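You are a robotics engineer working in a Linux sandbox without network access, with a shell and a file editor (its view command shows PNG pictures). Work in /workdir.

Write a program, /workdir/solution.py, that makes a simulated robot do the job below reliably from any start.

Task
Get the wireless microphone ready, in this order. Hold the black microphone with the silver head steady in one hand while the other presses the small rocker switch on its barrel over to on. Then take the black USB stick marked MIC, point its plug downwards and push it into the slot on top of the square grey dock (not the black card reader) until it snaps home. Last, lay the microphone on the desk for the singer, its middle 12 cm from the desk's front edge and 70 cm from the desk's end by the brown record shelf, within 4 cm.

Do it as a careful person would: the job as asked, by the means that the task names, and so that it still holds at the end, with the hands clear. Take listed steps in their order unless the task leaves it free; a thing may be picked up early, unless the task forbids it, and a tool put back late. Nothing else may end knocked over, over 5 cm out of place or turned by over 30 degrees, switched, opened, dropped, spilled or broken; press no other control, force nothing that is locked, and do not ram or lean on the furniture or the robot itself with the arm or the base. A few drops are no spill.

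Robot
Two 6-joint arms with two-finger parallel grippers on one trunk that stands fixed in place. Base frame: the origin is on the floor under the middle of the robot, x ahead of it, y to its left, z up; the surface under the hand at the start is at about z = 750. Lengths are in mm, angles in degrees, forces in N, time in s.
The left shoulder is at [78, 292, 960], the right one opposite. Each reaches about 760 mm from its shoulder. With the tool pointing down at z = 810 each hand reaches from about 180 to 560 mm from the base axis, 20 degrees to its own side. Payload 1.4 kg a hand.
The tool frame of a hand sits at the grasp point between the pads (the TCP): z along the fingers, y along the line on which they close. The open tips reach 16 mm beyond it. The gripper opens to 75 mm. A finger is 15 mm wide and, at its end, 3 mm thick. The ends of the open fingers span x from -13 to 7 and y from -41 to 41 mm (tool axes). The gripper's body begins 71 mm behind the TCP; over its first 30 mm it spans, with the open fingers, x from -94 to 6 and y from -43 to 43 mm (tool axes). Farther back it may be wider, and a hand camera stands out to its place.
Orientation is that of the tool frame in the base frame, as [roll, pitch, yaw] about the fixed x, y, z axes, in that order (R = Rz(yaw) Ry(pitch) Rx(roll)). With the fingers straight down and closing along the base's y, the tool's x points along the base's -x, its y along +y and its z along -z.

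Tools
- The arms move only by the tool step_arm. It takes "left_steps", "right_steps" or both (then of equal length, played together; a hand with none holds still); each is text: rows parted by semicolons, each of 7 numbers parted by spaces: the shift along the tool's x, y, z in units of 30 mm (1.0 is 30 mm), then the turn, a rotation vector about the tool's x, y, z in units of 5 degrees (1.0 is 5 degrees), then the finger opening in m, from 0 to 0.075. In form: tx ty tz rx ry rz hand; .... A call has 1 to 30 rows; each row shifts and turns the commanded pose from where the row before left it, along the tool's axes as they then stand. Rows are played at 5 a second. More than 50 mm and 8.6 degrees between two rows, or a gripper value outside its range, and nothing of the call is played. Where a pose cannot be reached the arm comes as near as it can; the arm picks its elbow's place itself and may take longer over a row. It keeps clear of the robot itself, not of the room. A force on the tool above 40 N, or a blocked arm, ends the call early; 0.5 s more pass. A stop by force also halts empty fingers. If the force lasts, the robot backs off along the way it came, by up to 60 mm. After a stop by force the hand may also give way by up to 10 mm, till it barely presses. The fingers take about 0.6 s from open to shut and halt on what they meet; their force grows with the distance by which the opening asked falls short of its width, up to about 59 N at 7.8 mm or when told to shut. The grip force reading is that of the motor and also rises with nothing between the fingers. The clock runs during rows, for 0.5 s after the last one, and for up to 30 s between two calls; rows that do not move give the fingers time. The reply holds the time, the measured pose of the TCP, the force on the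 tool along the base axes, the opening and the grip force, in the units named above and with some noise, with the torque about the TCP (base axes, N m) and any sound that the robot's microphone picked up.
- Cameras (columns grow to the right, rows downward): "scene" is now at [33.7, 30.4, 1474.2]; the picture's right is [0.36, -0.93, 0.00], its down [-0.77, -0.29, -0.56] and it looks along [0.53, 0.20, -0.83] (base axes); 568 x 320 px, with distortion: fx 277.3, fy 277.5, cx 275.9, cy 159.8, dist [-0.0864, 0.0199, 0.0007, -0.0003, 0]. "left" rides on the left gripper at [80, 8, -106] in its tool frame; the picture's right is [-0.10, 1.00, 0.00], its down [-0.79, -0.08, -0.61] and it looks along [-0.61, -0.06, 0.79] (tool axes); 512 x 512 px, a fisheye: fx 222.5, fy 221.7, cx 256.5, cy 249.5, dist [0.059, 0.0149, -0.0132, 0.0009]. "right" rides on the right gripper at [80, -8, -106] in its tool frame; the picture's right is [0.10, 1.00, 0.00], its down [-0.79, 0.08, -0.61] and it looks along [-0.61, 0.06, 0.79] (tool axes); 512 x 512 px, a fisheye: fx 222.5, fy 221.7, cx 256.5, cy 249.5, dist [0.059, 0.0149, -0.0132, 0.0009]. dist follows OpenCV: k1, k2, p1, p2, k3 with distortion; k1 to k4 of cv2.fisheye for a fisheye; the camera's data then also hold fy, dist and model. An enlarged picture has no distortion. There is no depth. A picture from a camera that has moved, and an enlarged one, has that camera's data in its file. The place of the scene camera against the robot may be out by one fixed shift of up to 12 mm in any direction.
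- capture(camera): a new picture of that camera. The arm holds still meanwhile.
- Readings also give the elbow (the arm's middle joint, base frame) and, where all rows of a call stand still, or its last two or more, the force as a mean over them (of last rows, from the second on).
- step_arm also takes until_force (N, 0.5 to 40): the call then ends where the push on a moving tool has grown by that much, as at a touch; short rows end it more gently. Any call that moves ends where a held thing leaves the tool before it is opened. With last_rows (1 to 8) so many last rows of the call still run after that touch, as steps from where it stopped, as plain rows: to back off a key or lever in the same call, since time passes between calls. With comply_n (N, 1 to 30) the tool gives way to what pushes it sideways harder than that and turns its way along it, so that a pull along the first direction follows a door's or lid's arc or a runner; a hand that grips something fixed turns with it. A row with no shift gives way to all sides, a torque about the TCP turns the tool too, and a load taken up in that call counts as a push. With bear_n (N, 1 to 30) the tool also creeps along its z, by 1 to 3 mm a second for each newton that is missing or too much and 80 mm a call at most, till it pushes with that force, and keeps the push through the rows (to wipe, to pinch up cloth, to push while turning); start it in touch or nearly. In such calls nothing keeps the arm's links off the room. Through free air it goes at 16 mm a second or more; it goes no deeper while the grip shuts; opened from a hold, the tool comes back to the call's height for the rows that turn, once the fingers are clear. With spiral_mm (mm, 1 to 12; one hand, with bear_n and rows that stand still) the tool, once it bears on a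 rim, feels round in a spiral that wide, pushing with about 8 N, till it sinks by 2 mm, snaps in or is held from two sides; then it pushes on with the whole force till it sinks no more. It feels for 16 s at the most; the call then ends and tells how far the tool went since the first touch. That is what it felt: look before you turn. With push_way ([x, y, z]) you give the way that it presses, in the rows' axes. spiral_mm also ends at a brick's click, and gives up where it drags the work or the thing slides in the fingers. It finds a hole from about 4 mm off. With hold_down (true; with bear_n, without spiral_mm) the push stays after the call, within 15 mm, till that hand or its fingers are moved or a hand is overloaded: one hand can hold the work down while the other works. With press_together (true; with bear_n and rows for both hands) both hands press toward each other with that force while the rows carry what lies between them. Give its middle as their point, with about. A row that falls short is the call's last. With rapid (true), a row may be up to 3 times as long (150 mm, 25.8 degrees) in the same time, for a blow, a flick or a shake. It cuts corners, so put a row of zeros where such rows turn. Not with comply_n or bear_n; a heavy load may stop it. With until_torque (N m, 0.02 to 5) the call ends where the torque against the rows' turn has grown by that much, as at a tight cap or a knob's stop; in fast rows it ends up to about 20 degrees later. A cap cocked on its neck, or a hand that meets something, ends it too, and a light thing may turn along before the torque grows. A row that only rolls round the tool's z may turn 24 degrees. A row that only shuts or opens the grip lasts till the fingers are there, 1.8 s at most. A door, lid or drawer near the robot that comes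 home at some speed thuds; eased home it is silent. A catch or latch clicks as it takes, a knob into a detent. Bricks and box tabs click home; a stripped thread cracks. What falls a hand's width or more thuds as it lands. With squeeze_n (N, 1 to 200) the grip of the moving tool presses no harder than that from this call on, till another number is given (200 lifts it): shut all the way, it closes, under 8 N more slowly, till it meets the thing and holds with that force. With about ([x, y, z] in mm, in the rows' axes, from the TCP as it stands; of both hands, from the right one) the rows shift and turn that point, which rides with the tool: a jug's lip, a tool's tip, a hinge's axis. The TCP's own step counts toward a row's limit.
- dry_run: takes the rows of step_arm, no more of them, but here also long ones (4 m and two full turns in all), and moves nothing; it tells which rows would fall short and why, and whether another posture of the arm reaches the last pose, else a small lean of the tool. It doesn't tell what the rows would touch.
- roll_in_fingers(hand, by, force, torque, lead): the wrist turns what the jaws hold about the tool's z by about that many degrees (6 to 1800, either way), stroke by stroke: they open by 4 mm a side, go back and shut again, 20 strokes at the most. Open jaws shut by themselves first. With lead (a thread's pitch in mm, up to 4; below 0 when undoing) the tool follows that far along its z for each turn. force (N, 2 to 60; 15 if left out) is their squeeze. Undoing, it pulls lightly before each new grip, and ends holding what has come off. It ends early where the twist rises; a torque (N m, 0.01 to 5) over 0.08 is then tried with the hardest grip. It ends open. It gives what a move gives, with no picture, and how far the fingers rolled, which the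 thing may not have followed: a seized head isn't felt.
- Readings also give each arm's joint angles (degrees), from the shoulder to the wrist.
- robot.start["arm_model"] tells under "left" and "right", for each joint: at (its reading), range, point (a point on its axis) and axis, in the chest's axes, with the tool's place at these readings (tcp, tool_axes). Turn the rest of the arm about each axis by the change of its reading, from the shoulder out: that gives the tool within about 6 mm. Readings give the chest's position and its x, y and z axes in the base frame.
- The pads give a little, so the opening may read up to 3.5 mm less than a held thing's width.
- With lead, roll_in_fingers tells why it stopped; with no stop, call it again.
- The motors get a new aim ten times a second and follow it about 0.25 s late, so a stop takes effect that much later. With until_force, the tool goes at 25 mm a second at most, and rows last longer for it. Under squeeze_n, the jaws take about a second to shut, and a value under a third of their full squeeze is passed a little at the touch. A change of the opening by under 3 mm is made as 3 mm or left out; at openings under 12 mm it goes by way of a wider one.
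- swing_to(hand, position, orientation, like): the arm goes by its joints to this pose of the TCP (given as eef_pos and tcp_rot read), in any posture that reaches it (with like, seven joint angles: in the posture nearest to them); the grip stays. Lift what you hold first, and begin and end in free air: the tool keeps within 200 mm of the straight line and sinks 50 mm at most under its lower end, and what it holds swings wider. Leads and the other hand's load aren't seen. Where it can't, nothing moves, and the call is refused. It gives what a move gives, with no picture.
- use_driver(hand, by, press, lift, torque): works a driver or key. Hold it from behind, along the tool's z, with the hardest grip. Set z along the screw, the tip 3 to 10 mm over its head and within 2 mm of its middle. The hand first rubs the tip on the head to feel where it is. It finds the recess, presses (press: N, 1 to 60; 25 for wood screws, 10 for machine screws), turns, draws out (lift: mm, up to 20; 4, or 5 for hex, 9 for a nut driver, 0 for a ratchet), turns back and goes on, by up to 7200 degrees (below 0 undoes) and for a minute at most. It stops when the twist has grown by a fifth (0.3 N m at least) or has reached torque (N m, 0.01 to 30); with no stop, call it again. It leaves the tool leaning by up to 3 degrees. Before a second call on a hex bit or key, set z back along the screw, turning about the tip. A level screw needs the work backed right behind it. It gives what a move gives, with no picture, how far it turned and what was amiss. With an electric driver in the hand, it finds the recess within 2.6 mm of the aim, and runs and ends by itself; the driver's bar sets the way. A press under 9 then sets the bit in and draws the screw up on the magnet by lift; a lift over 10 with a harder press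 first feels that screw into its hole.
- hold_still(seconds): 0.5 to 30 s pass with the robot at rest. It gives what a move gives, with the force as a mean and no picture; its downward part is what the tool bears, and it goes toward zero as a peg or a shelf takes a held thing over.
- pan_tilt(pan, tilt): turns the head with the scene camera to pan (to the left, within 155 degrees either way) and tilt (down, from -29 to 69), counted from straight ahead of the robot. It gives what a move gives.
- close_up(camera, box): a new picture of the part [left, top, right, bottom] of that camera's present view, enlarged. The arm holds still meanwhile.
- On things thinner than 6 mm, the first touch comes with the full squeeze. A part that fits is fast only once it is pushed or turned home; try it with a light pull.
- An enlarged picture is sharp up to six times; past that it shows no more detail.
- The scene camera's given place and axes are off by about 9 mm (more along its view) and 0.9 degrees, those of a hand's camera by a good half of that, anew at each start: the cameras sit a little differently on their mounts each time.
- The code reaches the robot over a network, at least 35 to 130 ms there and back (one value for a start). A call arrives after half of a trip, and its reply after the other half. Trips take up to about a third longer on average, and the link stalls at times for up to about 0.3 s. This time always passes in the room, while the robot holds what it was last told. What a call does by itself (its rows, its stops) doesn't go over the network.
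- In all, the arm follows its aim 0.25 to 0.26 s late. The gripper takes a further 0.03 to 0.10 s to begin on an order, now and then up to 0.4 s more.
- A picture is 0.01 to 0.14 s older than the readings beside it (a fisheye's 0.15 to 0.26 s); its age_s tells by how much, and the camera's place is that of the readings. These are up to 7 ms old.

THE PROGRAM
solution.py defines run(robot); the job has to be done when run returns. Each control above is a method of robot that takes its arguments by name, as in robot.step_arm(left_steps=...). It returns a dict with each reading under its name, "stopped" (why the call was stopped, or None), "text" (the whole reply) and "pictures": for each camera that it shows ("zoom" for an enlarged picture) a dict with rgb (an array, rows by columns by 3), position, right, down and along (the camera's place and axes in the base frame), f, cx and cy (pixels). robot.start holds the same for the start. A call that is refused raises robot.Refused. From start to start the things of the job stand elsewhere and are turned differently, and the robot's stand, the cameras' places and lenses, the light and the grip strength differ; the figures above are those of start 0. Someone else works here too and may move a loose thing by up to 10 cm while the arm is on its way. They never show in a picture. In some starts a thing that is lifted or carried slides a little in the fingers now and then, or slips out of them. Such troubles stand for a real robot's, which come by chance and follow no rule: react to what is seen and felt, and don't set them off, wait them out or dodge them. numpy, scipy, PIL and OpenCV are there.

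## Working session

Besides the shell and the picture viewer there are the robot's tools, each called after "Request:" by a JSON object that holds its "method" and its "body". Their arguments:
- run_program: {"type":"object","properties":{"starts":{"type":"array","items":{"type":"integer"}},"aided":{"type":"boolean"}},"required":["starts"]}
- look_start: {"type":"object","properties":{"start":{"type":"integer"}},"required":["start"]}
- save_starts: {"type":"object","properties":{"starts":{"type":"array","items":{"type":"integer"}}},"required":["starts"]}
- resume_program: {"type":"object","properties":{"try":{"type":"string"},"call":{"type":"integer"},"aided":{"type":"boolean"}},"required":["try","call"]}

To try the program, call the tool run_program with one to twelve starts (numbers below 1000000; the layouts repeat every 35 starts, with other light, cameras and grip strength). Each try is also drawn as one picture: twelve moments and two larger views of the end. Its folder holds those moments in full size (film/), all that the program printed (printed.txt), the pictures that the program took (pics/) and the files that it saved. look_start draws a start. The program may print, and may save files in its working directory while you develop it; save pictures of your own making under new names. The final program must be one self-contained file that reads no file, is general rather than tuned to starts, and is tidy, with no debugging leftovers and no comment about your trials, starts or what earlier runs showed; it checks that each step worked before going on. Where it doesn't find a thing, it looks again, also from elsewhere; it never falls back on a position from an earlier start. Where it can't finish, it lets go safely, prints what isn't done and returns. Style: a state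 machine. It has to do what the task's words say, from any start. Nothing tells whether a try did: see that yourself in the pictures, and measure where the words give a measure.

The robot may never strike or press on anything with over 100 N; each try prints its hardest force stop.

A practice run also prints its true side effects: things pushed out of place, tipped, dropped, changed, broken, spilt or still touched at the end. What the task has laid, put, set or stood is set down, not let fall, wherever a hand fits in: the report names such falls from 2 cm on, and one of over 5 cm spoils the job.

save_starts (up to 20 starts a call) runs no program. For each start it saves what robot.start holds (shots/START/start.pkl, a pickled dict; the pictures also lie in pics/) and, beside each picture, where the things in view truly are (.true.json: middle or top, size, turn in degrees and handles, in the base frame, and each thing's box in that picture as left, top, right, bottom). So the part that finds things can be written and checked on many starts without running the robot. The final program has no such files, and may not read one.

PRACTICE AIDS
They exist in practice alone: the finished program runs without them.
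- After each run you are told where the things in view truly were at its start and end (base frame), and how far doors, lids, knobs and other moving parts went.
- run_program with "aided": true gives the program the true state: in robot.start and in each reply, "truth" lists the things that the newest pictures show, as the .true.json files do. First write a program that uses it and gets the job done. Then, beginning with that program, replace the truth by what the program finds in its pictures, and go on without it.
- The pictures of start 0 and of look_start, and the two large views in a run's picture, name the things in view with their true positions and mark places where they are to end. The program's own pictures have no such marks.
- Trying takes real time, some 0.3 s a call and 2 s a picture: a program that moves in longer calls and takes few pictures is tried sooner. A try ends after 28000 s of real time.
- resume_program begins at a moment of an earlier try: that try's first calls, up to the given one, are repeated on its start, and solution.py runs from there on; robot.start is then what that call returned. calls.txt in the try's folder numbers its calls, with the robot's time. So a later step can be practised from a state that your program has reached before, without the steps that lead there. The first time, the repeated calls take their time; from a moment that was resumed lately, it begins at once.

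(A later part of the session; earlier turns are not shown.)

```bash
cd /workdir && cat src/p1* src/p2*
```

```text
import cv2
import numpy as np
from scipy.spatial.distance import cdist
from scipy.spatial.transform import Rotation

DESK = 750.0
AHEAD, LEFT, UP = np.eye(3)


# ---------------------------------------------------------------- geometry

def unit(v):
    return v / np.linalg.norm(v, axis=-1, keepdims=True)


def heading(degrees):
    return np.array([np.cos(np.radians(degrees)), np.sin(np.radians(degrees)), 0.0])


def bearing(v):
    return np.degrees(np.arctan2(v[1], v[0]))


def turn(vector):
    return Rotation.from_rotvec(vector, degrees=True).as_matrix()


class Pose:
    """A rigid transform: place p (mm) and axes R (columns)."""

    def __init__(self, p=(0, 0, 0), R=np.eye(3)):
        self.p, self.R = np.array(p, float), np.array(R, float)

    def __matmul__(self, other):
        if isinstance(other, Pose):
            return Pose(self.p + self.R @ other.p, self.R @ other.R)
        return np.asarray(other, float) @ self.R.T + self.p

    def inv(self):
        return Pose(-self.R.T @ self.p, self.R.T)

    def moved(self, shift, by=None):
        """Shifted, and turned about its own origin (base axes; mm, degrees)."""
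        return Pose(self.p + shift, self.R if by is None else turn(by) @ self.R)

    def way_to(self, other):
        """The shift and turn that lead to the other pose."""
        return other.p - self.p, Rotation.from_matrix(other.R @ self.R.T).as_rotvec(degrees=True)

    def gap_to(self, other):
        return tuple(np.linalg.norm(part) for part in self.way_to(other))

    def line_to(self, other, mm=30.0, degrees=6.0):
        """Even steps that end at the other pose."""
        shift, by = self.way_to(other)
        count = int(max(np.linalg.norm(shift) / mm, np.linalg.norm(by) / degrees)) + 1
        return [self.moved(shift * k / count, by * k / count) for k in range(1, count + 1)]


def flat(place, yaw):
    return Pose(place, turn(yaw * UP))


def leaning(way, side, lean, point, place):
    """A tool that points along way, leant toward side (its camera's side), with one of its points at a place."""
    c, s = np.cos(np.radians(lean)), np.sin(np.radians(lean))
    x, z = side * c + way * s, way * c - side * s
    R = np.column_stack([x, np.cross(z, x), z])
    return Pose(place - R @ point, R)


# ---------------------------------------------------------------- the arms' build

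SHOULDERS = {"left": np.array([60.0, 300.0, 960.0]), "right": np.array([60.0, -300.0, 960.0])}
JOINT_LOW, JOINT_HIGH = np.array([-148, -88, 12, -88, -88, -118]), np.array([173, 118, 175, 88, 88, 118])
UPPER_ARM, FOREARM, FOREARM_BEND, WRIST_LINK = 264.0, np.hypot(245, 60), np.arctan2(60, 245), 74.1
STIFFNESS = np.array([80, 80, 80, 10, 10, 10]) * 1000 * np.radians(1) ** 2  # N mm for each square degree
FRICTION = np.array([0.12, 0.75, 0.25, 0.2, 0.2, 0.3])  # degrees that a joint trails before it moves
WRIST = np.array([-44.0, 0.0, -166.3])
LENS = np.array([80.0, 0.0, -106.0])
TIP, FINGER_END, HEEL = np.array([[5.8, 0.0, 16.0], [1.3, 0.0, 16.0], [-5.5, 0.0, 16.0]])


def joints_for(side, tool):
    """Joint angles for a tool pose, or None out of reach."""
    x, z, wrist = tool.R[:, 0], tool.R[:, 2], tool @ WRIST - SHOULDERS[side]
    out = heading(bearing(wrist))
    across = np.array([-out[1], out[0], 0.0])
    pitch = np.arctan2(z[2], z @ out)
    far, high = wrist @ out - 20 - WRIST_LINK * np.cos(pitch), wrist[2] - WRIST_LINK * np.sin(pitch)
    span = np.hypot(far, high)
    if not 60 < span < UPPER_ARM + FOREARM:
        return None
    upper = np.arctan2(high, far) + np.arccos((UPPER_ARM ** 2 + span ** 2 - FOREARM ** 2) / (2 * UPPER_ARM * span))
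    elbow = np.arccos((span ** 2 - UPPER_ARM ** 2 - FOREARM ** 2) / (2 * UPPER_ARM * FOREARM)) + FOREARM_BEND
    bend = (upper - elbow - pitch + np.pi) % (2 * np.pi) - np.pi
    roll = np.arctan2(x @ across, tool.R[:, 1] @ across)
    return np.degrees([np.arctan2(out[1], out[0]), np.pi / 2 - upper, elbow, bend, np.arcsin(z @ across), roll])


def tool_at(side, joints):
    """The tool pose for joint angles."""
    swing, lift, elbow, bend, yaw, roll = joints
    pose = flat(SHOULDERS[side], swing) @ Pose(20 * AHEAD, turn(lift * LEFT))
    pose = pose @ Pose(UPPER_ARM * UP, turn(elbow * LEFT)) @ Pose((-60, 0, 245), turn(bend * LEFT))
    return pose @ Pose(WRIST_LINK * UP, turn(-yaw * AHEAD) @ turn(roll * UP)) @ Pose(-WRIST)


def levers(side, joints, point):
    """How far a point of the tool goes for a degree of each joint."""
    place = tool_at(side, joints) @ point
    return np.array([(tool_at(side, joints + nudge) @ point - place) / 0.01 for nudge in 0.01 * np.eye(6)])


def slack(side, *tools):
    """How many degrees the nearest joint stays from its end in these poses, with 3 mm of spare reach as one degree."""
    least = 90.0
    for tool in tools:
        joints = joints_for(side, tool)
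        if joints is None:
            return -90.0
        spare = (UPPER_ARM + FOREARM) * (1 - np.cos((np.radians(joints[2]) - FOREARM_BEND) / 2))
        least = min(least, (joints - JOINT_LOW).min(), (JOINT_HIGH - joints).min(), spare / 3)
    return least


class Balls:
    """A body as a set of spheres, for clearances."""

    def __init__(self, centres=np.zeros((0, 3)), radii=np.zeros(0)):
        self.centres, self.radii = centres, radii

    @staticmethod
    def along(*chains):
        """From chains (first ball, last ball, count), each ball as x, y, z, radius."""
        rows = np.vstack([np.linspace(first, last, count) for first, last, count in chains])
        return Balls(rows[:, :3], rows[:, 3])

    def at(self, pose):
        return Balls(pose @ self.centres, self.radii)

    def __add__(self, other):
        return Balls(np.vstack([self.centres, other.centres]), np.append(self.radii, other.radii))

    def gap(self, other):
        return (cdist(self.centres, other.centres) - self.radii[:, None] - other.radii).min(initial=999.0)

    def height(self):
        return (self.centres[:, 2] - self.radii).min() - DESK


def hand_body(opening):
    """The gripper with its camera and wrist, without the last 25 mm of the fingers."""
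    chains = [((-44, 0, -105, 42), (-44, 0, -150, 34), 3), ((-44, 0, -180, 52), (-44, 0, -200, 52), 2),
              ((-10, 0, -115, 7), (70, 0, -115, 7), 8), ((88, -8, -116, 18), (88, 8, -116, 18), 2)]
    for sign in (-1, 1):
        near, far = sign * (opening / 2 + 4), sign * (opening / 2 + 13)
        chains += [((-4, near, -10, 5), (-7, far, -66, 14), 6), ((-26, near, -10, 5), (-68, far, -64, 13), 7),
                   ((-7, far, -70, 14), (-82, far, -70, 14), 6), ((-7, sign * 31, -80, 14), (-82, sign * 31, -80, 14), 6)]
    return Balls.along(*chains)


# ---------------------------------------------------------------- fitting shapes to pictures

# How a part stands out from its surround, as (layer of the view, sense).
DARK, LIGHT, EITHER, BLACK, BY_BLACK = (0, 1), (0, -1), (0, 0), (1, 1), (1, 0)


class View:
    """A picture with its camera, whose given place is corrected by a pose."""

    def __init__(self, picture, correction=Pose()):
        self.rgb = picture["rgb"]
        self.eye = correction @ picture["position"]
        self.axes = np.array([picture["right"], picture["down"], picture["along"]], float) @ correction.R.T
        self.focal = np.array([picture["f"], picture.get("fy", picture["f"])])
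        self.centre = np.array([picture["cx"], picture["cy"]])
        self.model, self.dist = picture.get("model"), picture.get("dist")
        self.grey = self.rgb.astype(np.float32).mean(axis=2)
        self.level = cv2.GaussianBlur(np.sqrt(self.grey + 4), (0, 0), 0.8)
        self.layers = self.level, self.unshadowed()

    def unshadowed(self):
        """A layer in which only black things are dark: shadows keep the desk's warm hue."""
        hue = cv2.GaussianBlur(np.log((self.rgb[..., 0] + np.float32(3)) / (self.rgb[..., 2] + np.float32(3))), (0, 0), 1.5)
        dim, lit = np.percentile(self.level, [30, 85])
        desk = np.median(hue[self.level >= lit])
        warm = 2 + 3 * (hue - desk) / np.clip(desk - np.percentile(hue[self.level <= dim], 15), 0.12, 0.3)
        warm = cv2.erode(warm, cv2.getStructuringElement(cv2.MORPH_ELLIPSE, (5, 5)))
        return 1.5 * cv2.GaussianBlur(np.clip(np.maximum(warm, 3 * self.level / lit - 1.9), 0, 1), (0, 0), 0.6)

    def boost(self, point):
        """Makes the faint steps on a dark thing at that place count."""
        self.layers = [8 * np.log(cv2.GaussianBlur(self.grey, (0, 0), 0.1 * self.pixels_per_mm(point)) + 4)]

    def project(self, points):
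        q = (np.asarray(points, float) - self.eye) @ self.axes.T
        r = np.maximum(np.hypot(q[..., 0], q[..., 1]), 1e-9)
        if self.model == "fisheye":
            t = np.arctan2(r, q[..., 2])
            bent = t * np.polyval([*self.dist[::-1], 1], t * t)
        else:
            bent = r / np.maximum(q[..., 2], 1e-3)
            if self.model:
                bent = bent * np.polyval([self.dist[1], self.dist[0], 1], bent * bent)
        return q[..., :2] * (bent / r)[..., None] * self.focal + self.centre

    def ray(self, uv):
        """The line of sight through a pixel of an enlarged picture."""
        return unit(np.append((uv - self.centre) / self.focal, 1.0) @ self.axes)

    def at_height(self, point, height):
        """Where the line of sight through a point meets that height."""
        return self.eye + (point - self.eye) * (height - self.eye[2]) / (point[2] - self.eye[2])

    def sample(self, image, uv):
        uv = np.asarray(uv, np.float32)
        flat = uv.reshape(-1, uv.shape[-2], 2)
        out = cv2.remap(image, flat[..., 0], flat[..., 1], cv2.INTER_LINEAR, borderMode=cv2.BORDER_REPLICATE)
        return out.reshape(uv.shape[:-1] + image.shape[2:])

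    def shows(self, uv, margin=2):
        size = np.array(self.grey.shape[::-1])
        return np.all((uv >= margin) & (uv <= size - 1 - margin), axis=-1)

    def pixels_per_mm(self, point):
        return self.focal[0] / max((point - self.eye) @ self.axes[2], 30.0)


def rounded_box(low, high, radius=0.0):
    """Points whose hull is a box with rounded edges."""
    low, high = np.array(low, float), np.array(high, float)
    a, b = np.meshgrid(np.radians(np.linspace(0, 90, 5)), np.radians(np.linspace(0, 90, 5)))
    octant = np.stack([np.cos(a) * np.cos(b), np.sin(a) * np.cos(b), np.sin(b)], -1).reshape(-1, 3)
    signs = np.array([[x, y, z] for x in (-1, 1) for y in (-1, 1) for z in (-1, 1)])
    reach = (high - low) / 2 - radius + radius * octant
    return np.unique(((low + high) / 2 + signs[:, None] * reach).reshape(-1, 3), axis=0)


def inside(uv, polygon, margin=0.0):
    """Which pixels lie in a convex polygon that has been widened by the margin."""
    side = unit(np.roll(polygon, -1, 0) - polygon)
    gap = uv[:, None] - polygon
    return np.all(gap[..., 0] * side[:, 1] - gap[..., 1] * side[:, 0] < margin, axis=1)


def hull(view, points):
    uv = view.project(points)
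    order = cv2.convexHull(uv.astype(np.float32), returnPoints=False)[:, 0]
    return order, uv[order]


def trace(points, uv, spacing):
    """Even samples along a closed line, with their outward normals in the picture."""
    points, uv = np.vstack([points, points[:1]]), np.vstack([uv, uv[:1]])
    step = np.diff(uv, axis=0)
    length = np.hypot(*step.T) + 1e-9
    run = np.concatenate([[0], np.cumsum(length)])
    at = np.arange(spacing / 2, run[-1], spacing)
    k = np.searchsorted(run, at) - 1
    part = ((at - run[k]) / length[k])[:, None]
    sense = np.sign(np.sum(uv[:-1, 0] * uv[1:, 1] - uv[1:, 0] * uv[:-1, 1]))
    normal = sense * step[k, ::-1] * [1, -1] / length[k, None]
    return points[k] * (1 - part) + points[k + 1] * part, normal


class Shape:
    """Convex solids and printed marks, each with its tone. A solid hides the outlines of those after it and of those with
    its own tone; one without a tone hides all."""

    def __init__(self, solids, marks=()):
        self.solids, self.marks = solids, marks

    def edges(self, view, pose, spacing, covers=()):
        hulls = [hull(view, pose @ points) for points, _ in self.solids]
        found = []
        for i, ((points, tone), (order, uv)) in enumerate(zip(self.solids, hulls)):
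            if tone is None:
                continue
            X, normal = trace(points[order], uv, spacing)
            at = view.project(pose @ X)
            free = np.ones(len(X), bool)
            for j, (_, other) in enumerate(hulls):
                if j < i or j > i and self.solids[j][1] in (None, tone):
                    free &= ~inside(at, other, 1.0)
            found.append((X[free], normal[free], np.tile(tone, (free.sum(), 1))))
        for line, outward, tone in self.marks:
            X, normal = trace(line, view.project(pose @ line), spacing)
            free = np.sum(unit(pose.inv() @ view.eye - X) * outward(X), axis=1) > 0.15
            found.append((X[free], normal[free], np.tile(tone, (free.sum(), 1))))
        X, normal, tone = (np.concatenate(column) for column in zip(*found))
        at = view.project(pose @ X)
        free = np.ones(len(X), bool)
        for cover in covers:
            free &= ~inside(at, hull(view, cover)[1], 4.0)
        return X[free], normal[free], tone[free]


def rises(view, uv, normal, tone, steps, span):
    """How much the picture changes in the expected sense over a span of steps along the samples' normals."""
    across, layer, sense = uv[:, None] + steps[:, None] * normal[:, None], tone[:, :1], tone[:, 1:]
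    profile = np.choose(layer, [view.sample(image, across) for image in view.layers])
    change = profile[:, span:] - profile[:, :-span]
    return np.where(sense, change * sense, np.abs(change))


def nearest_edges(view, uv, normal, tone, reach):
    """For each sample: how far along its normal the best edge lies, and how strong that is."""
    s = np.arange(-reach - 1.5, reach + 1.6, 0.5)
    slope = rises(view, uv, normal, tone, s, 4) / 2
    s, left, mid, right = s[3:-3], slope[:, :-2], slope[:, 1:-1], slope[:, 2:]
    merit = np.sqrt(np.maximum(mid, 0)) * np.exp(-0.5 * (s / reach) ** 2) * ((mid >= left) & (mid > right))
    rows, k = np.arange(len(uv)), merit.argmax(axis=1)
    left, mid, right = left[rows, k], mid[rows, k], right[rows, k]
    fine = 0.25 * (left - right) / np.minimum(left - 2 * mid + right, -1e-6)
    return s[k] + np.clip(fine, -0.5, 0.5), np.where(merit[rows, k] > 0, mid, 0)


def refine(view, shape, pose, guess, spread, covers=(), reaches=(2, 1.4, 1, 0.7, 0.5)):
    """Fits the shape's edges to the picture. spread: how far the guess may be off along and about its axes."""
    prior = np.kron(np.eye(2), guess.R.T) / np.array(spread, float)[:, None]
    for reach in np.maximum(2, np.array(reaches) * view.pixels_per_mm(pose.p)):
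        X, normal, tone = shape.edges(view, pose, 4.0, covers)
        uv = view.project(pose @ X)
        X, uv, normal, tone = (column[view.shows(uv)] for column in (X, uv, normal, tone))
        if len(X) < 12:
            return pose, 0.0
        gap, strength = nearest_edges(view, uv, normal, tone, reach)
        slope = np.column_stack([
            np.sum((view.project(pose.moved(d[:3], d[3:]) @ X) - uv) * normal, axis=1) / 0.01
            for d in 0.01 * np.eye(6)])
        trust = np.clip(strength / 0.4, 0, 1)
        off, step = np.concatenate(guess.way_to(pose)), np.zeros(6)
        for width in (reach, reach / 2, reach / 3, reach / 4):
            weight = trust / (1 + ((gap - slope @ step) / width) ** 2) ** 2 / max(4.0, reach ** 2)
            system = slope.T @ (slope * weight[:, None]) + prior.T @ prior
            step = np.linalg.solve(system, slope.T @ (gap * weight) - prior.T @ prior @ off)
        pose = pose.moved(step[:3], step[3:])
    change = rises(view, view.project(pose @ X), normal, tone, np.array([-reach, reach]), 1)
    return pose, float(np.mean(np.tanh(change / 0.6)))


def search(view, shape, guesses, radius, covers=(), keep=3, grain=1.2):
    """Slides each guess over the picture by up to radius (mm); gives the poses whose edges agree best."""
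    density = view.pixels_per_mm(np.mean([guess.p for guess in guesses], axis=0))
    scale = min(1.0, 1 / (grain * density))
    r = int(radius * density * scale) + 1
    fields = []
    for image in view.layers:
        small = cv2.GaussianBlur(cv2.resize(image, None, fx=scale, fy=scale, interpolation=cv2.INTER_AREA), (0, 0), 1)
        slopes = np.gradient(small)
        fields.append([np.pad(slope / (np.hypot(*slopes) + 0.25), 2 * r) for slope in slopes])
    found = []
    for guess in guesses:
        X, normal, tone = shape.edges(view, guess, 2.5 / scale, covers)
        corners = np.rint((view.project(guess @ X) + 0.5) * scale - 0.5).astype(int) + r
        total = np.zeros((2 * r + 1, 2 * r + 1), np.float32)
        for (u, v), (nu, nv), (layer, sense) in zip(corners, normal.astype(np.float32), tone.tolist()):
            down, right = fields[layer]
            if 0 <= u < right.shape[1] - 2 * r and 0 <= v < right.shape[0] - 2 * r:
                window = np.s_[v:v + 2 * r + 1, u:u + 2 * r + 1]
                agree = nu * right[window] + nv * down[window]
                total += agree * sense if sense else np.abs(agree)
        v, u = np.unravel_index(total.argmax(), total.shape)
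        sight = view.ray(view.project(guess.p) + (np.array([u, v]) - r) / scale)
        place = view.eye + sight * np.linalg.norm(guess.p - view.eye)
        found.append((total.max() / max(len(X), 1), Pose(place, guess.R)))
    return [pose for _, pose in sorted(found, key=lambda item: -item[0])[:keep]]


def locate(view, shape, guess, spread, radius, covers=(), tries=14):
    """The pose near the guess that fits the picture best, and the share of its edges that were found. Each band of
    distances from the camera gets its own try."""
    dice = np.random.default_rng(0)
    best, score = guess, -1.0
    for share in (1.0, 0.4, 0.15):
        centre, reach = best, radius * share
        for band in np.linspace(-reach, reach, tries * max(2, int(reach / 6))).reshape(-1, tries):
            turns = dice.uniform(-1.7, 1.7, (tries, 3)) * spread[3:] * share @ guess.R.T
            guesses = [centre.moved(depth * unit(centre.p - view.eye), by) for depth, by in zip(band, turns)]
            start, = search(view, shape, guesses, reach + 2, covers, keep=1, grain=max(0.7, reach / 40))
            pose, fit = refine(view, shape, start, guess, spread, covers)
            if fit > score:
                best, score = pose, fit
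    return best, score


def recognise(view, shape, guesses, spread, radius):
    """The same from many guesses at a thing on the desk, whose height is known."""
    starts = search(view, shape, guesses, radius)
    fits = [locate(view, shape, Pose(view.at_height(start.p, guesses[0].p[2]), start.R), spread, radius / 3, tries=6)
            for start in starts]
    return max(fits, key=lambda fit: fit[1])
```

```bash
cd /workdir && cat src/p3* 
```

```text
# ---------------------------------------------------------------- the things

def lathe(*profile):
    """Points of a round body about the x axis, from (x, radius) pairs."""
    return np.array([(x, *r * heading(a)[:2]) for x, r in profile for a in range(0, 360, 10)])


def printed(corners, height, tone):
    return np.array([(x, y, height) for x, y in corners]), lambda points: UP, tone


def oblong(left, right, low, high):
    return [(left, low), (right, low), (right, high), (left, high)]


def arc(x, half_x, half_y, first, last):
    return [(x + half_x * heading(a)[0], half_y * heading(a)[1]) for a in np.linspace(first, last, 17)]


# The microphone: x runs to its head, z to its switch.
MIC = Shape([(lathe((-97.5, 12.5), (-96.8, 14), (-95, 14.6), (5, 16.6)), BLACK), (lathe((4, 16.6), (44, 20.7)), BLACK),
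             (lathe((44, 22.4), (48.5, 25.6), (81, 25.6), (98, 16), (101.5, 8)), None)],
            [(lathe((44, 21)), lambda points: unit(points * [0, 1, 1]), BY_BLACK)] * 2)
MIC_BODY = Balls.along(((-84, 0, 0, 16), (40, 0, 0, 21), 10), ((62, 0, 0, 26), (74, 0, 0, 26), 2))
SWITCH = np.array([-21.5, 0.0, 19.0])
PRESS_POINT = np.array([-16.0, -1.0, 22.0])
MIC_WEIGHT, MIC_BALANCE = 2.1, 15 * AHEAD


def rocker(angle):
    """The switch as it stands out of the barrel, with its I and O."""

    def on_top(corners):
        return Pose((-21.5, 0, 15.8), turn(angle * LEFT)) @ [(x, y, 5.2) for x, y in corners]

    foot = [(x, y, 16.2) for x, y in oblong(-29.3, -13.7, -4.1, 4.1)]
    marks = (oblong(2.4, 5.4, -0.28, 0.28), LIGHT), (arc(-4, 1.5, 1.5, 0, 339), LIGHT), (arc(-4, 0.8, 0.8, 0, 339), DARK)
    return Shape([(np.vstack([on_top(oblong(-7.7, 7.7, -3.8, 3.8)), foot]), LIGHT)],
                 [(on_top(line), lambda points: UP, tone) for line, tone in marks] * 2)


SWITCH_OFF, SWITCH_ON = rocker(-10), rocker(10)

# The stick: x runs to its plug, z out of its label.
LETTER_M = [(5.5, 4.6), (3.7, 4.6), (3.7, -3.1), (1.7, 4.6), (0.2, 4.6), (-1.9, -3.1), (-1.9, 4.6), (-3.6, 4.6),
            (-3.6, -4.6), (-0.9, -4.6), (0.9, 2.1), (2.8, -4.6), (5.5, -4.6)]
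LETTER_C = arc(-13, -4.75, 4.85, 32, 328) + arc(-13, -2.6, 3.05, 328, 32)
STICK_CASE, STICK_PLUG = rounded_box([-27, -9.5, -4.5], [15, 9.5, 4.5], 1.5), rounded_box([14, -6, -2.25], [27, 6, 2.25])
STICK = Shape([(STICK_CASE, DARK), (STICK_PLUG, EITHER)],
              [printed(letter, 4.6, LIGHT) for letter in (LETTER_M, oblong(-7.25, -5.35, -4.6, 4.6), LETTER_C)])
STICK_ON_DARK = Shape([(STICK_CASE, EITHER), (STICK_PLUG, LIGHT)])
STICK_BODY = Balls.along(((-20, 0, 0, 10), (20, 0, 0, 10), 5))

# The dock: its origin is the slot, y runs to its back, away from the words "label to back".
WORDS = [oblong(left, right, -23.1, -19.5) for left, right in ((-19.4, -5.3), (-2.7, 2.8), (5.3, 19.2))]
DOCK = Shape([(rounded_box([-35, -35, -27.5], [35, 35, 0], 5.7), DARK)],
             [printed(oblong(-6.4, 6.4, -2.6, 2.6), 0, DARK)] + [printed(word, 0, LIGHT) for word in WORDS])
SEAMS = [(flat((0, 0, 0), yaw) @ [(35, y, z) for y, z in oblong(-29, 29, -19.8, -18.4)], lambda points, yaw=yaw: heading(yaw), DARK)
         for yaw in (0, 90, 180, 270)]
DOCK_CLOSE = Shape([(DOCK.solids[0][0], EITHER)], DOCK.marks + DOCK.marks[:1] * 3 + SEAMS)
DOCK_BODY = Balls.along(*[((-23, y, -13, 14), (23, y, -13, 14), 4) for y in (-23, -8, 8, 23)])


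def mic_lying(place, yaw, roll=0.0):
    return flat((place[0], place[1], DESK + 21.5), yaw) @ Pose(R=turn(-4 * LEFT) @ turn(roll * AHEAD))


def stick_lying(place, yaw, roll=0):
    return flat((place[0], place[1], DESK + (9.5 if roll % 180 else 4.5)), yaw) @ Pose(R=turn(roll * AHEAD))


def roll_of(pose):
    return np.degrees(np.arctan2(pose.R[2, 1], pose.R[2, 2]))


def patch(view, pose, left, right, low, high, height):
    """The colours on an oblong of a thing."""
    x, y = np.meshgrid(np.linspace(left, right, 24), np.linspace(low, high, 8))
    points = np.stack([x, y, np.full_like(x, height)], axis=-1)
    return view.sample(view.rgb, view.project(pose @ points)).reshape(-1, 3).astype(float)


def find_switch(view, mic, state, covers):
    """The microphone, slid and rolled to where its switch is seen; and how well that fits."""
    guesses = [mic @ Pose(R=turn(roll * AHEAD)) for roll in range(-180, 180, 8)]
    guesses = [guess for guess in guesses if guess.R[:, 2] @ unit(view.eye - guess @ SWITCH) > 0.25
               and view.shows(view.project(guess @ SWITCH), 50)]
    fits = [refine(view, state, start, guess, (4, 1, 1, 4, 0.3, 0.3), covers, reaches=(0.7, 0.5, 0.3))
            for guess in guesses for start in search(view, state, [guess], 4, covers, grain=0.2)]
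    return max(fits, key=lambda fit: fit[1], default=(mic, 0.0))


def find_mic(view, place):
    """Only a black barrel with a lighter head counts."""
    guesses = [mic_lying(view.at_height(place, DESK + 21.5), yaw) for yaw in range(0, 360, 8)]
    mic, score = recognise(view, MIC, guesses, (20, 20, 20, 0.1, 1.5, 4), 70)
    mic = Pose(view.at_height(mic.p, DESK + 21.5), mic.R)
    barrel, head = (np.percentile(patch(view, mic, *span, -8, 8, 0), share) for span, share in (((-90, 30), 80), ((58, 88), 50)))
    return mic, score if barrel < min(0.8 * head, 0.45 * np.percentile(view.grey, 70)) else 0.0


def find_stick(view, place):
    """Only a black stick counts, and only one with the right label unless that faces away."""
    best, score = None, 0.0
    for roll in (0, 180, 90, -90):
        guesses = [stick_lying(place, yaw, roll) for yaw in range(0, 360, 10)]
        stick, fit = recognise(view, STICK, guesses, (20, 20, 15, 1, 1, 5), 18) if abs(roll) != 90 else \
            recognise(view, STICK, guesses, (20, 15, 20, 1, 5, 1), 18)
        top = patch(view, flat(stick.p, bearing(stick.R[:, 0])), -24, 12, -3, 3, guesses[0].p[2] - DESK).max(axis=1)
        lettered = np.ptp(np.percentile(top, [15, 85])) > 0.2 * np.median(view.grey)
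        if np.percentile(top, 15) < 0.42 * np.median(view.grey) and lettered == (roll == 0) and fit > score:
            best, score = stick_lying(view.at_height(stick.p, guesses[0].p[2]), bearing(stick.R[:, 0]), roll), fit
        if score > 0.75:
            break
    return best, score


def find_dock(view, place):
    """Only a box with words beside its slot counts, and not a black one."""
    guesses = [flat(view.at_height(place, DESK + 18) + 11 * UP, yaw) for yaw in range(0, 360, 10)]
    dock, score = recognise(view, DOCK, guesses, (20, 20, 15, 8, 8, 5), 35)
    turned = [dock @ flat((0, 0, 0), yaw) for yaw in (0, 90, 180, 270)]
    dock = max(turned, key=lambda pose: np.ptp(np.percentile(patch(view, pose, -18, 18, -24, -19, 0).sum(axis=1), [20, 90])))
    dock, score = locate(view, DOCK, dock, (20, 20, 15, 8, 8, 5), 4)
    black = np.median(patch(view, dock, -20, 20, 6, 26, 0)) < 0.25 * np.percentile(view.grey, 70)
    height = DESK + 27.5 * dock.R[2, 2] + 33 * np.abs(dock.R[2, :2]).sum()
    return Pose(view.at_height(dock.p, height), dock.R), 0.0 if black else score


# ---------------------------------------------------------------- the desk, from the head's camera

def disc(mm, cell):
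    return cv2.getStructuringElement(cv2.MORPH_ELLIPSE, (int(mm / cell) | 1,) * 2)


class Desk:
    """The desk's top as seen from above: its corner by the shelf, and what is dark on it."""

    CELL = 3.0

    def __init__(self, view, corner=None):
        x, y = np.meshgrid(np.arange(100, 1300, self.CELL), np.arange(-700, 800, self.CELL), indexing="ij")
        self.grid = np.stack([x, y, np.full_like(x, DESK)], axis=-1)
        uv = view.project(self.grid)
        shown = view.shows(uv)
        self.corner = corner or self.find_corner(np.log(view.sample(view.grey, uv) + 25), shown)
        light = view.sample(view.rgb, uv).max(axis=2).astype(np.float32)
        bare = cv2.blur(cv2.morphologyEx(light, cv2.MORPH_CLOSE, np.ones((41, 41))), (9, 9))
        self.on_top = shown & (self.margin(self.grid) > 4)
        self.darkness = np.clip(1 - light / np.maximum(bare, 1), 0, 1) * self.on_top
        self.black = (light < 0.33 * np.percentile(light[self.on_top], 70)) & self.on_top

    def find_corner(self, level, shown):
        """The corner's frame: x runs along the front edge away from the shelf's end, y into the desk."""
        slope = np.stack(np.gradient(cv2.GaussianBlur(level, (0, 0), 1.2)), axis=-1)
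        strong = shown & (np.hypot(slope[..., 0], slope[..., 1]) > 0.02)
        places, slope = self.grid[strong][:, :2], slope[strong]

        def brightest_step(angles, chosen):
            lines = []
            for angle in angles:
                normal = heading(angle)[:2]
                rise = slope[chosen] @ normal
                rise = np.clip(rise, 0, 0.2) * (rise > 0.95 * np.hypot(*slope[chosen].T))
                votes = np.convolve(np.bincount((places[chosen] @ normal + 2000).astype(int), rise, 4000), np.hanning(11), "same")
                lines.append((votes.max(), angle, votes.argmax() - 1999.5))
            return max(lines)[1:]

        inward, front = brightest_step(np.arange(-80, 10, 0.5), np.hypot(*places.T) < 1000)
        depth = places @ heading(inward)[:2] - front
        along, end = brightest_step(np.arange(-3, 3.1, 0.5) + inward - 90, (depth > 10) & (depth < 350))
        corner = np.linalg.solve([heading(inward)[:2], heading(along)[:2]], [front, end])
        return flat((*corner, DESK), inward - 90)

    def margin(self, points):
        """How far points lie inside the front edge and the end."""
        return (self.corner.inv() @ points)[..., :2].min(axis=-1)

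    def spots(self, length, width, count, grey=False):
        """The places within reach that look most like a black or grey oblong of that size."""
        near = np.s_[:250, 60:410]
        grid, likeness = self.grid[near], self.darkness[near]
        if grey:
            likeness = np.exp(-((likeness - 0.6) / 0.13) ** 2)
        u, v = np.mgrid[-36:37, -36:37] * self.CELL
        merit = np.zeros_like(likeness)
        for c, s, _ in map(heading, range(0, 180, 12)):
            beyond = np.maximum(np.abs(u * c + v * s) - length / 2, np.abs(v * c - u * s) - width / 2)
            body, ring = beyond < 0, (beyond > 4) & (beyond < 16)
            merit = np.maximum(merit, cv2.filter2D(likeness, -1, np.float32(body / body.sum() - 0.7 * ring / ring.sum())))
        merit *= self.on_top[near]
        for _ in range(count):
            place = grid.reshape(-1, 3)[merit.argmax()]
            yield place
            merit[np.linalg.norm(grid - place, axis=-1) < length * 0.6] = 0

    def clutter(self, known):
        """Black things other than the known ones, as balls; wide ones count as taller."""
        found = Balls()
        for width, radius, stride in ((24, 13, 4), (130, 38, 10)):
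            core = cv2.erode(cv2.morphologyEx(self.black.astype(np.uint8), cv2.MORPH_OPEN, disc(width, self.CELL)),
                             disc(1.5 * radius, self.CELL))
            centres = self.grid[::stride, ::stride][core[::stride, ::stride] > 0] + radius * UP
            centres = centres[(cdist(centres, known.centres) - known.radii).min(axis=1) > 16]
            found += Balls(centres, np.full(len(centres), radius))
        return found
```

```bash
cd /workdir && cat src/p4*
```

```text
# ---------------------------------------------------------------- moving and looking

class Setback(Exception):
    """A step did not work out."""


class Thing:
    """Something of the job. Its place is where it lies, or where it lay before a hand took it."""

    def __init__(self, name, shape, body=None, place=None):
        self.name, self.shape, self.body, self.place = name, shape, body, place
        self.holder = None

    @property
    def landmarks(self):
        """The points that a picture of it should take in: those of its fitted parts that no fingers hide."""
        points = np.vstack([points for points, tone in self.shape.solids if tone])
        return np.maximum(points, -45) if self.holder else points

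    @property
    def pose(self):
        return self.holder.pose @ self.holder.hold if self.holder else self.place

    def balls(self):
        return self.body.at(self.pose) if self.pose else Balls()


class Link:
    """The robot, with its newest readings."""

    def __init__(self, robot):
        self.robot, self.readings, self.sounds = robot, robot.start, ""

    def call(self, control, **arguments):
        try:
            reply = getattr(self.robot, control)(**arguments)
        except self.robot.Refused as refusal:
            raise Setback(f"{control} was refused: {refusal}") from refusal
        if "left_eef_pos" in reply:
            self.readings = reply
        self.sounds += " ".join(line for line in reply["text"].splitlines() if line.startswith("heard"))
        return reply

    def play(self, moves, **options):
        """Leads each of these arms through its aims, all at the same time."""
        rows = {arm: arm.rows(aims) for arm, aims in moves.items()}
        count = max(map(len, rows.values()))
        rows = {arm.side + "_steps": own + arm.rows([arm.aim] * (count - len(own))) for arm, own in rows.items()}
        for first in range(0, count, 30):
            reply = self.call("step_arm", **{key: ";".join(own[first:first + 30]) for key, own in rows.items()}, **options)
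            if reply["stopped"] or "as far as the arm can" in reply["text"]:
                for arm in moves:
                    arm.aim = arm.reading
                raise Setback(f"a move fell short: {reply['stopped'] or 'out of reach'}")

    def enlarge(self, camera, whole, points, margin):
        """An enlarged picture of points, with a margin (mm); whole is that camera's full view."""
        uv = whole.project((points[:, None] + margin * np.vstack([np.eye(3), -np.eye(3)])).reshape(-1, 3))
        size = np.array(whole.grey.shape[::-1])
        half = np.clip(np.ptp(uv, axis=0) / 2, size / 12, size / 4)
        middle = np.clip((uv.min(axis=0) + uv.max(axis=0)) / 2, half, size - half)
        box = [int(edge) for edge in (*(middle - half), *(middle + half))]
        return self.call("close_up", camera=camera, box=box)["pictures"]["zoom"]


FINGER_POINT = np.array([(x, y, z) for z, ends, thickness in ((16, (5.8, -5.5), 2.6), (-9.9, (6.2, -27.3), 6.8))
                         for x in ends for y in (0.1, thickness)])
FINGER_ROOT = np.vstack([FINGER_POINT[4:] + 0.7 * UP, [(x, y, -68) for x in (8, -88) for y in (0, 30)]])
FINGER = np.vstack([FINGER_POINT, FINGER_ROOT])


def pair(corners, opening):
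    """A part of a finger, on both fingers."""
    return [(corners + [0, opening / 2, 0]) * [1, sign, 1] for sign in (-1, 1)]


class Arm:
    """One arm. Its readings are off by a shift and a turn, which each sight of a known thing measures anew."""

    def __init__(self, link, side):
        self.link, self.side = link, side
        self.view = View(link.readings["pictures"][side], self.reading.inv())
        self.shift, self.turn = np.zeros(3), np.zeros(3)
        self.lens_shift = None
        self.aim, self.asked_opening = self.reading, 75.0
        self.way, self.lead = np.zeros(6), np.zeros(6)
        self.thing = self.hold = self.grip = None

    @property
    def reading(self):
        angles = Rotation.from_euler("xyz", self.link.readings[self.side + "_tcp_rot"], degrees=True)
        return Pose(self.link.readings[self.side + "_eef_pos"], angles.as_matrix())

    @property
    def pose(self):
        return self.reading.moved(self.shift, self.turn)

    @property
    def opening(self):
        return self.link.readings[self.side + "_opening"]

    def joints(self, pose=None):
        """The joint angles as they read now, or as they will read in a pose."""
        joints = joints_for(self.side, self.reading if pose is None else pose.moved(-self.shift, -self.turn))
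        if joints is None:
            raise Setback(f"the {self.side} arm cannot reach that far")
        return joints

    def pose_at(self, joints):
        return tool_at(self.side, joints).moved(self.shift, self.turn)

    def balls(self):
        return hand_body(self.opening).at(self.pose)

    def take(self, thing):
        """The pads have centred the thing and squared it to them. The grip stays as taken, the hold as last seen."""
        hold = self.pose.inv() @ thing.pose
        axis, kept = (hold.R[:, 0], AHEAD + UP) if thing.shape is MIC else (hold.R[:, np.abs(hold.R[1]).argmax()], LEFT)
        self.hold = self.grip = hold.moved(-hold.p * LEFT, np.degrees(np.cross(axis, unit(axis * kept))))
        self.thing, thing.holder = thing, self

    def release(self, opening):
        if self.thing and self.thing.holder is self:
            self.thing.holder = None
        self.thing = None
        self.fingers(opening)

    def forget_bearings(self):
        self.shift, self.turn = np.zeros(3), np.zeros(3)

    def rows(self, aims):
        """The rows that lead through these aims."""
        rows = []
        for goal in aims:
            for aim in self.aim.line_to(goal, 48, 8.3):
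                shift, by = self.aim.way_to(aim)
                numbers = (*(shift @ self.aim.R / 30), *(by @ self.aim.R / 5), self.asked_opening / 1000)
                rows.append(" ".join(f"{number:.5f}" for number in numbers))
                self.aim = aim
        return rows

    def send(self, aims, **options):
        self.link.play({self: aims}, **options)

    def push(self, point, force):
        """By how much the soft joints' aims must lead to press with a force at a point of the tool."""
        return levers(self.side, self.joints(), point) @ force / STIFFNESS

    def burden(self, joints):
        """The same to carry the microphone."""
        loaded = self.thing and self.thing.shape is MIC
        return levers(self.side, joints, self.hold @ MIC_BALANCE) @ UP * MIC_WEIGHT / STIFFNESS if loaded else np.zeros(6)

    def follow(self, route, pushes=None):
        """Goes through joint angles, one set a row. Each joint's aim leads by its friction, by what it has lacked and by
        its share of the load and of a push."""
        aims, last = [], self.joints()
        for joints, push in zip(route, pushes or [0] * len(route)):
            moving = np.abs(joints - last) > FRICTION / 4
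            self.way, last = np.where(moving, np.sign(joints - last), self.way), np.where(moving, joints, last)
            aim = joints + FRICTION * self.way + self.lead + self.burden(joints) + push
            aims.append(tool_at(self.side, np.clip(aim, JOINT_LOW - 8 * np.eye(6)[2], JOINT_HIGH)))
        self.send(aims + aims[-1:] * (1 if pushes else 2))

    def learn(self, joints):
        """Adds to the lead of the joints that have stopped short of these angles."""
        miss = joints - self.joints()
        most = np.array([0.2, 0.8, 0.8, 2.4, 2.4, 1.2])
        self.lead = np.clip(self.lead + 0.7 * np.clip(miss, -2, 2) * (miss * self.way > 0), -most, most)

    def move(self, goal, step=15.0, within=4.0, tries=4):
        """In a straight line, with corrections till the fingertips are that near their place."""
        for attempt in range(tries):
            if attempt:
                self.learn(self.joints(goal))
            self.follow([self.joints(pose) for pose in self.pose.line_to(goal, step)])
            miss = np.linalg.norm(self.pose @ TIP - goal @ TIP)
            if miss < within:
                break
        if miss > 35:
            raise Setback(f"the {self.side} hand does not get where it is sent")

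    def relax(self):
        """Puts each joint's aim in the middle of its friction."""
        self.way[:] = 0
        self.follow([self.joints()])

    def nudge(self, point, shift):
        """Moves a point of the tool a little with the light joints. The aim is only shifted, as turns come in coarse
        steps; the shoulder's share of that is lost in its friction."""
        joints, light = self.joints(), [0, 2, 3]
        change = np.zeros(6)
        change[light] = np.linalg.solve(levers(self.side, joints, point)[light].T, shift)
        way = np.where(np.abs(change) > FRICTION / 8, np.sign(change), self.way)
        change += 0.8 * FRICTION * (way - self.way)
        change[1], self.way = -change[2] - change[3], way
        self.send([self.aim.moved(change @ levers(self.side, joints, WRIST))] * 2)

    def trim(self, point, place, within, tries=8):
        """Brings a point of the tool the last millimetres to its place."""
        for _ in range(tries):
            miss = place - self.pose @ point
            if np.linalg.norm(miss * [1, 1, 0.4]) < within:
                break
            self.nudge(point, 0.8 * miss)

    def touch_down(self, goal):
        """Comes to a pose at the desk by way of a light touch, which tells the true height."""
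        self.follow([self.joints(goal.moved(height * UP)) for height in range(12, -12, -3)])
        self.relax()
        height = (self.pose @ [TIP, HEEL])[:, 2].min() - DESK
        if height > 22:
            raise Setback(f"the {self.side} hand has met something above the desk")
        say("touch", round(height, 1))
        self.shift[2] -= height
        self.trim(TIP, goal @ TIP, 1.2, tries=4)

    def travel(self, goal, obstacles):
        """By the joints, in an arch as high as the obstacles ask."""
        first, last = self.joints(), self.joints(goal)
        self.lead = np.zeros(6)
        body = hand_body(self.opening) + Balls(TIP[None], np.array([8.0]))
        if self.thing:
            body += self.thing.body.at(self.hold)

        def room(pose):
            return min(body.at(pose).gap(obstacles), body.at(pose).height())

        routes, wanted = [], min(40, room(self.pose) - 3, room(goal) - 3)
        count = 4 + int(max(np.abs(last - first).max() / 6, self.pose.gap_to(goal)[0] / (16 if self.thing else 30)))
        for arch in (0, 3, 6, 10, 15, 22):
            route = [first + (last - first) * s - np.eye(6)[1] * arch * min(1, 4 * s, 4 - 4 * s)
                     for s in np.linspace(0, 1, count + 1)[1:]]
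            routes.append((min(room(self.pose_at(joints)) for joints in route), -arch, route))
            if routes[-1][0] >= wanted:
                break
        self.follow(max(routes)[2])
        if self.pose.gap_to(goal)[0] > 6:
            self.move(goal)

    def fingers(self, opening, **options):
        self.asked_opening = opening
        self.send([self.aim] * 5, **options)

    def look(self, points, margin):
        """An enlarged picture of the points, from the hand as it is believed to stand."""
        picture = self.link.enlarge(self.side, self.view, self.pose.inv() @ points, margin)
        return View(picture, self.pose @ Pose(np.zeros(3) if self.lens_shift is None else self.lens_shift) @ self.reading.inv())

    def covers(self):
        """What the fingers and the thing in them hide."""
        held = [self.thing.pose @ points for points, _ in self.thing.shape.solids] if self.thing else []
        return [self.pose @ points for points in pair(FINGER, self.opening)] + held

    def fingertips(self):
        """The fingers' points, as a thing to look at."""
        parts = (FINGER_POINT, DARK), (FINGER_ROOT, None)
        shape = Shape([(points, tone) for part, tone in parts for points in pair(part, self.opening)])
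        return Thing(self.side + " fingers", shape, place=self.pose)

    def gauge_camera(self):
        """Finds where the camera sits against the open fingers, which must have the bright desk behind them."""
        self.lens_shift = TIP - self.pose.inv() @ (self.observe(self.fingertips(), 12, 0.4) @ TIP)

    def adopt(self, seen, believed):
        """Puts the difference between a thing as seen and as believed down to the arm's readings."""
        self.shift, self.turn = self.reading.way_to(believed @ seen.inv() @ self.pose)

    def observe(self, thing, doubt, twist, covers=()):
        """Where a thing is seen that is within doubt (mm) and about twist (degrees) of where it is believed to be."""
        self.link.call("hold_still", seconds=0.5)
        shape, holder = DOCK_CLOSE if thing.shape is DOCK and doubt < 30 else thing.shape, thing.holder
        if holder and holder is not self:
            fingers = [(holder.hold.inv() @ points, None) for points in pair(FINGER, holder.opening)]
            shape = Shape(shape.solids + fingers, shape.marks)
        view = self.look(thing.pose @ thing.landmarks, 12 + doubt)
        twists = twist * np.array([0.05 if thing.shape is MIC else 1, 1, 1])
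        seen, score = locate(view, shape, thing.pose, (*[doubt / 3] * 3, *twists), doubt, covers)
        if score < 0.65 and doubt < 30:
            farther, fit = locate(view, shape, thing.pose, (*[doubt / 3 + 4] * 3, *(2 * twists)), doubt + 12, covers)
            seen, score = (farther, fit) if fit > score + 0.15 else (seen, score)
        if score < (0.55 if doubt > 30 else 0.35):
            raise Setback(f"the {self.side} hand does not see the {thing.name} where it should be")
        return seen

    def sight(self, thing, doubt, twist):
        """Takes the arm's bearings from a thing."""
        self.adopt(self.observe(thing, doubt, twist, self.covers()), thing.pose)

    def guide(self, other, doubt):
        """Gives the other arm its bearings against the stick in this hand. This camera has the desk behind the other's
        fingers; the other camera, which has this dark hand behind the stick, then finds the stick near that line."""
        other.shift, other.turn = other.reading.way_to(self.observe(other.fingertips(), doubt, doubt / 12, self.covers()))
        stick, line = self.thing.pose, unit(other.pose @ TIP - self.pose @ LENS)
        view = other.look(stick @ self.thing.landmarks, 22)
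        guesses = [stick.moved(depth * line) for depth in range(-20, 21, 2)]
        fits = [refine(view, STICK_ON_DARK, guess, guess, [2] * 6, other.covers()) for guess in guesses]
        seen, _ = max(fits, key=lambda fit: fit[1])
        seen, score = refine(view, STICK_ON_DARK, seen, seen, [4] * 6, other.covers())
        peek(view, STICK_ON_DARK, seen, score, stick)
        if score > 0.7:
            other.adopt(seen, stick)

    def gauge_hold(self, doubt):
        """Finds how the thing sits in the fingers, between which it can slide and pivot."""
        twist = 0.4 + 0.7 * doubt * np.abs(self.hold.R[1])
        self.hold = self.pose.inv() @ self.observe(self.thing, doubt, twist, self.covers()[:2])
```

```bash
cd /workdir && cat src/p5*
```

```text
# ---------------------------------------------------------------- choosing poses

SINGERS_PLACE = np.array([700.0, 120.0, 0.0])  # from the desk's corner by the shelf
WAITING_PLACE = np.array([790.0, 110.0, 45.0])
PARKED = {side: leaning(-UP, -AHEAD, 0, np.zeros(3), np.array(place))
          for side, place in (("left", (250, 470, 1030)), ("right", (230, -500, 1030)))}


def optimise(merit, low, high, draws=250):
    """The values between low and high with the best merit, by random draws that close in; and that merit."""
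    dice = np.random.default_rng(0)
    low, high = np.array(low, float), np.array(high, float)
    best, top = None, -np.inf
    for width, count in ((None, draws), (0.25, 150), (0.1, 150), (0.04, 150)):
        for _ in range(count):
            values = np.clip(dice.normal(best, width * (high - low)), low, high) if width else dice.uniform(low, high)
            value = merit(*values)
            if value > top:
                best, top = values, value
    return best, top


def mic_grip(lean):
    """The tool across the barrel's tail and leant toward it, with the tips below the axis."""
    return leaning(-UP, -AHEAD, lean, TIP, np.array([-50.0, 0, -14.0]))


def lifted(mic):
    """Just off the desk; the head is held higher, as it sags."""
    return mic.moved(40 * UP, -8 * np.cross(UP, mic.R[:, 0]))


def plan_rest(thing, obstacles):
    """A place near a thing's own with room to lay it down."""
    places = [thing.place.moved((x, y, 0)) for x in range(-30, 31, 10) for y in range(-30, 31, 10)]
    return max(places, key=lambda place: min(thing.body.at(place).gap(obstacles), 25) - thing.place.gap_to(place)[0] / 4)


def plan_laying(mic, grip, place, desk, obstacles):
    """How the microphone is best turned at a place."""

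    def laid(yaw):
        return mic.moved((place - mic.p) * [1, 1, 0], yaw * UP)

    def merit(yaw):
        body = MIC_BODY.at(laid(yaw))
        room = min(room_for("left", 60, obstacles, laid(yaw) @ grip.inv()), body.gap(obstacles), desk.margin(body.centres).min())
        return min(room, 20) - abs(yaw) / 20

    return laid(max(range(-60, 91, 5), key=merit))


def plan_press(mic, hold, desk, obstacles):
    """Where the left hand offers the microphone, and the right hand's pose on the end of its switch."""
    left, right = hand_body(32).at(hold.inv()), hand_body(0)

    def poses(x, y, yaw, roll, twist, tilt, lean):
        offered = lifted(mic.moved((x, y, 0), yaw * UP) @ Pose(R=turn((roll - roll_of(mic)) * AHEAD)))
        return offered, offered @ Pose(PRESS_POINT, turn(tilt * LEFT)) @ leaning(-UP, heading(twist - 90), lean, FINGER_END, np.zeros(3))

    def merit(*values):
        offered, tool = poses(*values)
        reach = min(slack("left", offered @ hold.inv()), slack("right", tool, tool.moved(60 * UP)))
        if reach < 0:
            return reach - 100
        body = MIC_BODY.at(offered)
        way = body + MIC_BODY.at(mic.line_to(offered, np.hypot(*values[:2]) / 1.9 + 1, 90)[0])
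        room = min(reach, left.at(offered).gap(right.at(tool)), right.at(tool).gap(obstacles), left.at(offered).height(),
                   way.gap(obstacles) + 15 - min(5, MIC_BODY.at(mic).gap(obstacles)), desk.margin(body.centres).min())
        backdrop = body.at(Pose(40 * unit(offered.p - tool @ LENS))).gap(obstacles)
        return min(room, 16) + min(backdrop, 15) / 5 - np.sum(np.abs(values) / (80, 80, 20, 10, 10, 8, 3))

    return poses(*optimise(merit, (-200, -200, -35, -20, -30, 0, -8), (80, 80, 35, 25, 30, 45, 30), 800)[0])


SEATED = Pose(15 * UP, np.column_stack([-UP, -AHEAD, LEFT]))  # the stick in the dock
PLUG = 27 * AHEAD
PAD = np.array([-3.0, 0.0, 11.5])
STEEP = 55  # the least lean at which a hand that points along the stick can take it off the desk


def tail_grip(side, lean):
    """The tool on the stick's tail, pointing to the plug and leant toward the side that a roll would turn up."""
    return Pose(R=turn(-side * AHEAD)) @ leaning(AHEAD, UP, lean, PAD, np.array([-13.0, 0, 0]))


def desk_grip(roll, camera, lean, along):
    """The tool across the stick as it lies, with its camera toward the plug (+1) or the tail (-1)."""
    low = 9.5 if roll % 180 else 4.5
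    grip = leaning(-UP, camera * AHEAD, lean, TIP, np.array([along, 0, -low]))
    return Pose(R=turn(-roll * AHEAD)) @ grip.moved(max(0.0, -low - (grip @ HEEL)[2]) * UP)


def room_for(side, opening, obstacles, tool, lift=70):
    """The least of the joints' slack and the hand's clearances, at a pose and above it."""
    reach = slack(side, tool, tool.moved(lift * UP))
    if reach < 0:
        return reach - 100
    hand = hand_body(opening).at(tool)
    return min(reach, hand.gap(obstacles), hand.height() + 12)


CORNERS = [np.array([x, y, 0.0]) for x in (-1, 1) for y in (-1, 1)]


def entering(corner, share, plug):
    """The stick with its plug at a place on the dock, tipped by a share of the tilt that makes a corner of the plug lead."""
    R = turn(np.cross(UP, corner) * 14 * share) @ SEATED.R
    return Pose(plug - R @ PLUG, R)


def corner_room(dock, corner, grip, obstacles):
    """The room for the right hand while this corner leads; its camera has to look down on the dock."""
    tool = entering(corner, 1, 0 * UP) @ grip
    return min(room_for("right", 20, obstacles, dock @ tool, 15), ((tool @ LENS)[2] - 25) / 2)


def plan_corners(dock, hold, obstacles):
    """The corners that can lead, best first: the arm drags the plug more surely away from its shoulder."""
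    outward = heading(bearing(dock.p - SHOULDERS["right"]))
    rooms = [(corner_room(dock, corner, hold.inv(), obstacles), corner) for corner in CORNERS]
    rooms.sort(key=lambda item: -min(item[0], 8) - 2 * outward @ dock.R @ item[1])
    return [corner for room, corner in rooms if room >= min(5, rooms[0][0])]


def plan_insertion(dock, obstacles, up):
    """For each side of the stick, the right hand's best lean toward it, best first. The side that is up is taken
    straight off the desk."""
    plans = []
    for side in (0, 90, 180, -90):
        for lean in (STEEP,) if side == up else range(20, 56, 5):
            grip = tail_grip(side, lean)
            tipped = max(corner_room(dock, corner, grip, obstacles) for corner in CORNERS)
            room = min(room_for("right", 20, obstacles, dock @ SEATED @ grip, 60), tipped + 2)
            plans.append((min(room, 20) - abs(lean - 30) / 4, side, lean))
    return sorted(plans, reverse=True)


def plan_handover(left_grip, right_grip, desk, obstacles):
    """Where the left hand offers the stick to the right one."""
    left, right = hand_body(20).at(left_grip), hand_body(54).at(right_grip)
    hands = left + right + right.at(Pose(-45 * right_grip.R[:, 2])) + STICK_BODY

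    def offered(x, y, height, yaw, pitch, roll):
        return flat((x, y, DESK + height), yaw) @ Pose(R=turn(pitch * LEFT) @ turn(roll * AHEAD))

    def merit(*values):
        stick = offered(*values)
        tool = stick @ right_grip
        reach = min(slack("left", stick @ left_grip), slack("right", tool, tool.moved(-45 * tool.R[:, 2])))
        if reach < 0:
            return reach - 100
        body = hands.at(stick)
        lens, tips = stick @ left_grip @ LENS, tool @ (TIP - np.outer([0, 35, 70], UP))
        behind = lens + (tips - lens) * ((lens[2] - DESK) / np.maximum(lens[2] - tips[:, 2], 1))[:, None]
        backdrop = min(Balls(behind, np.full(3, 30.0)).gap(obstacles), desk.margin(behind).min() - 30, 10)
        return min(reach, body.gap(obstacles) - 10, body.height() - 5, desk.margin(stick.p) / 3, 20) + backdrop / 6 - values[2] / 20

    return offered(*optimise(merit, (300, -150, 25, -30, 0, -60), (500, 100, 110, 130, 75, 60), 1500)[0])


def plan_move(stick, side, grip, wanted, desk, obstacles):
    """Where one hand should lay the stick for a wanted (side, grip) to take it; and the room that this leaves."""

    def laid(x, y, yaw):
        return stick_lying((x, y), yaw, round(roll_of(stick) / 90) * 90)

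    def merit(*values):
        pose = laid(*values)
        room = min(room_for(side, 40, obstacles, pose @ grip), room_for(wanted[0], 40, obstacles, pose @ wanted[1]),
                   STICK_BODY.at(pose).gap(obstacles) - 20, desk.margin(pose.p) - 50)
        return min(room, 18) - np.dot(stick.gap_to(pose), (1 / 40, 1 / 30))

    values, top = optimise(merit, (*(stick.p[:2] - 200), -180), (*(stick.p[:2] + 200), 180), 800)
    return top, laid(*values)
```

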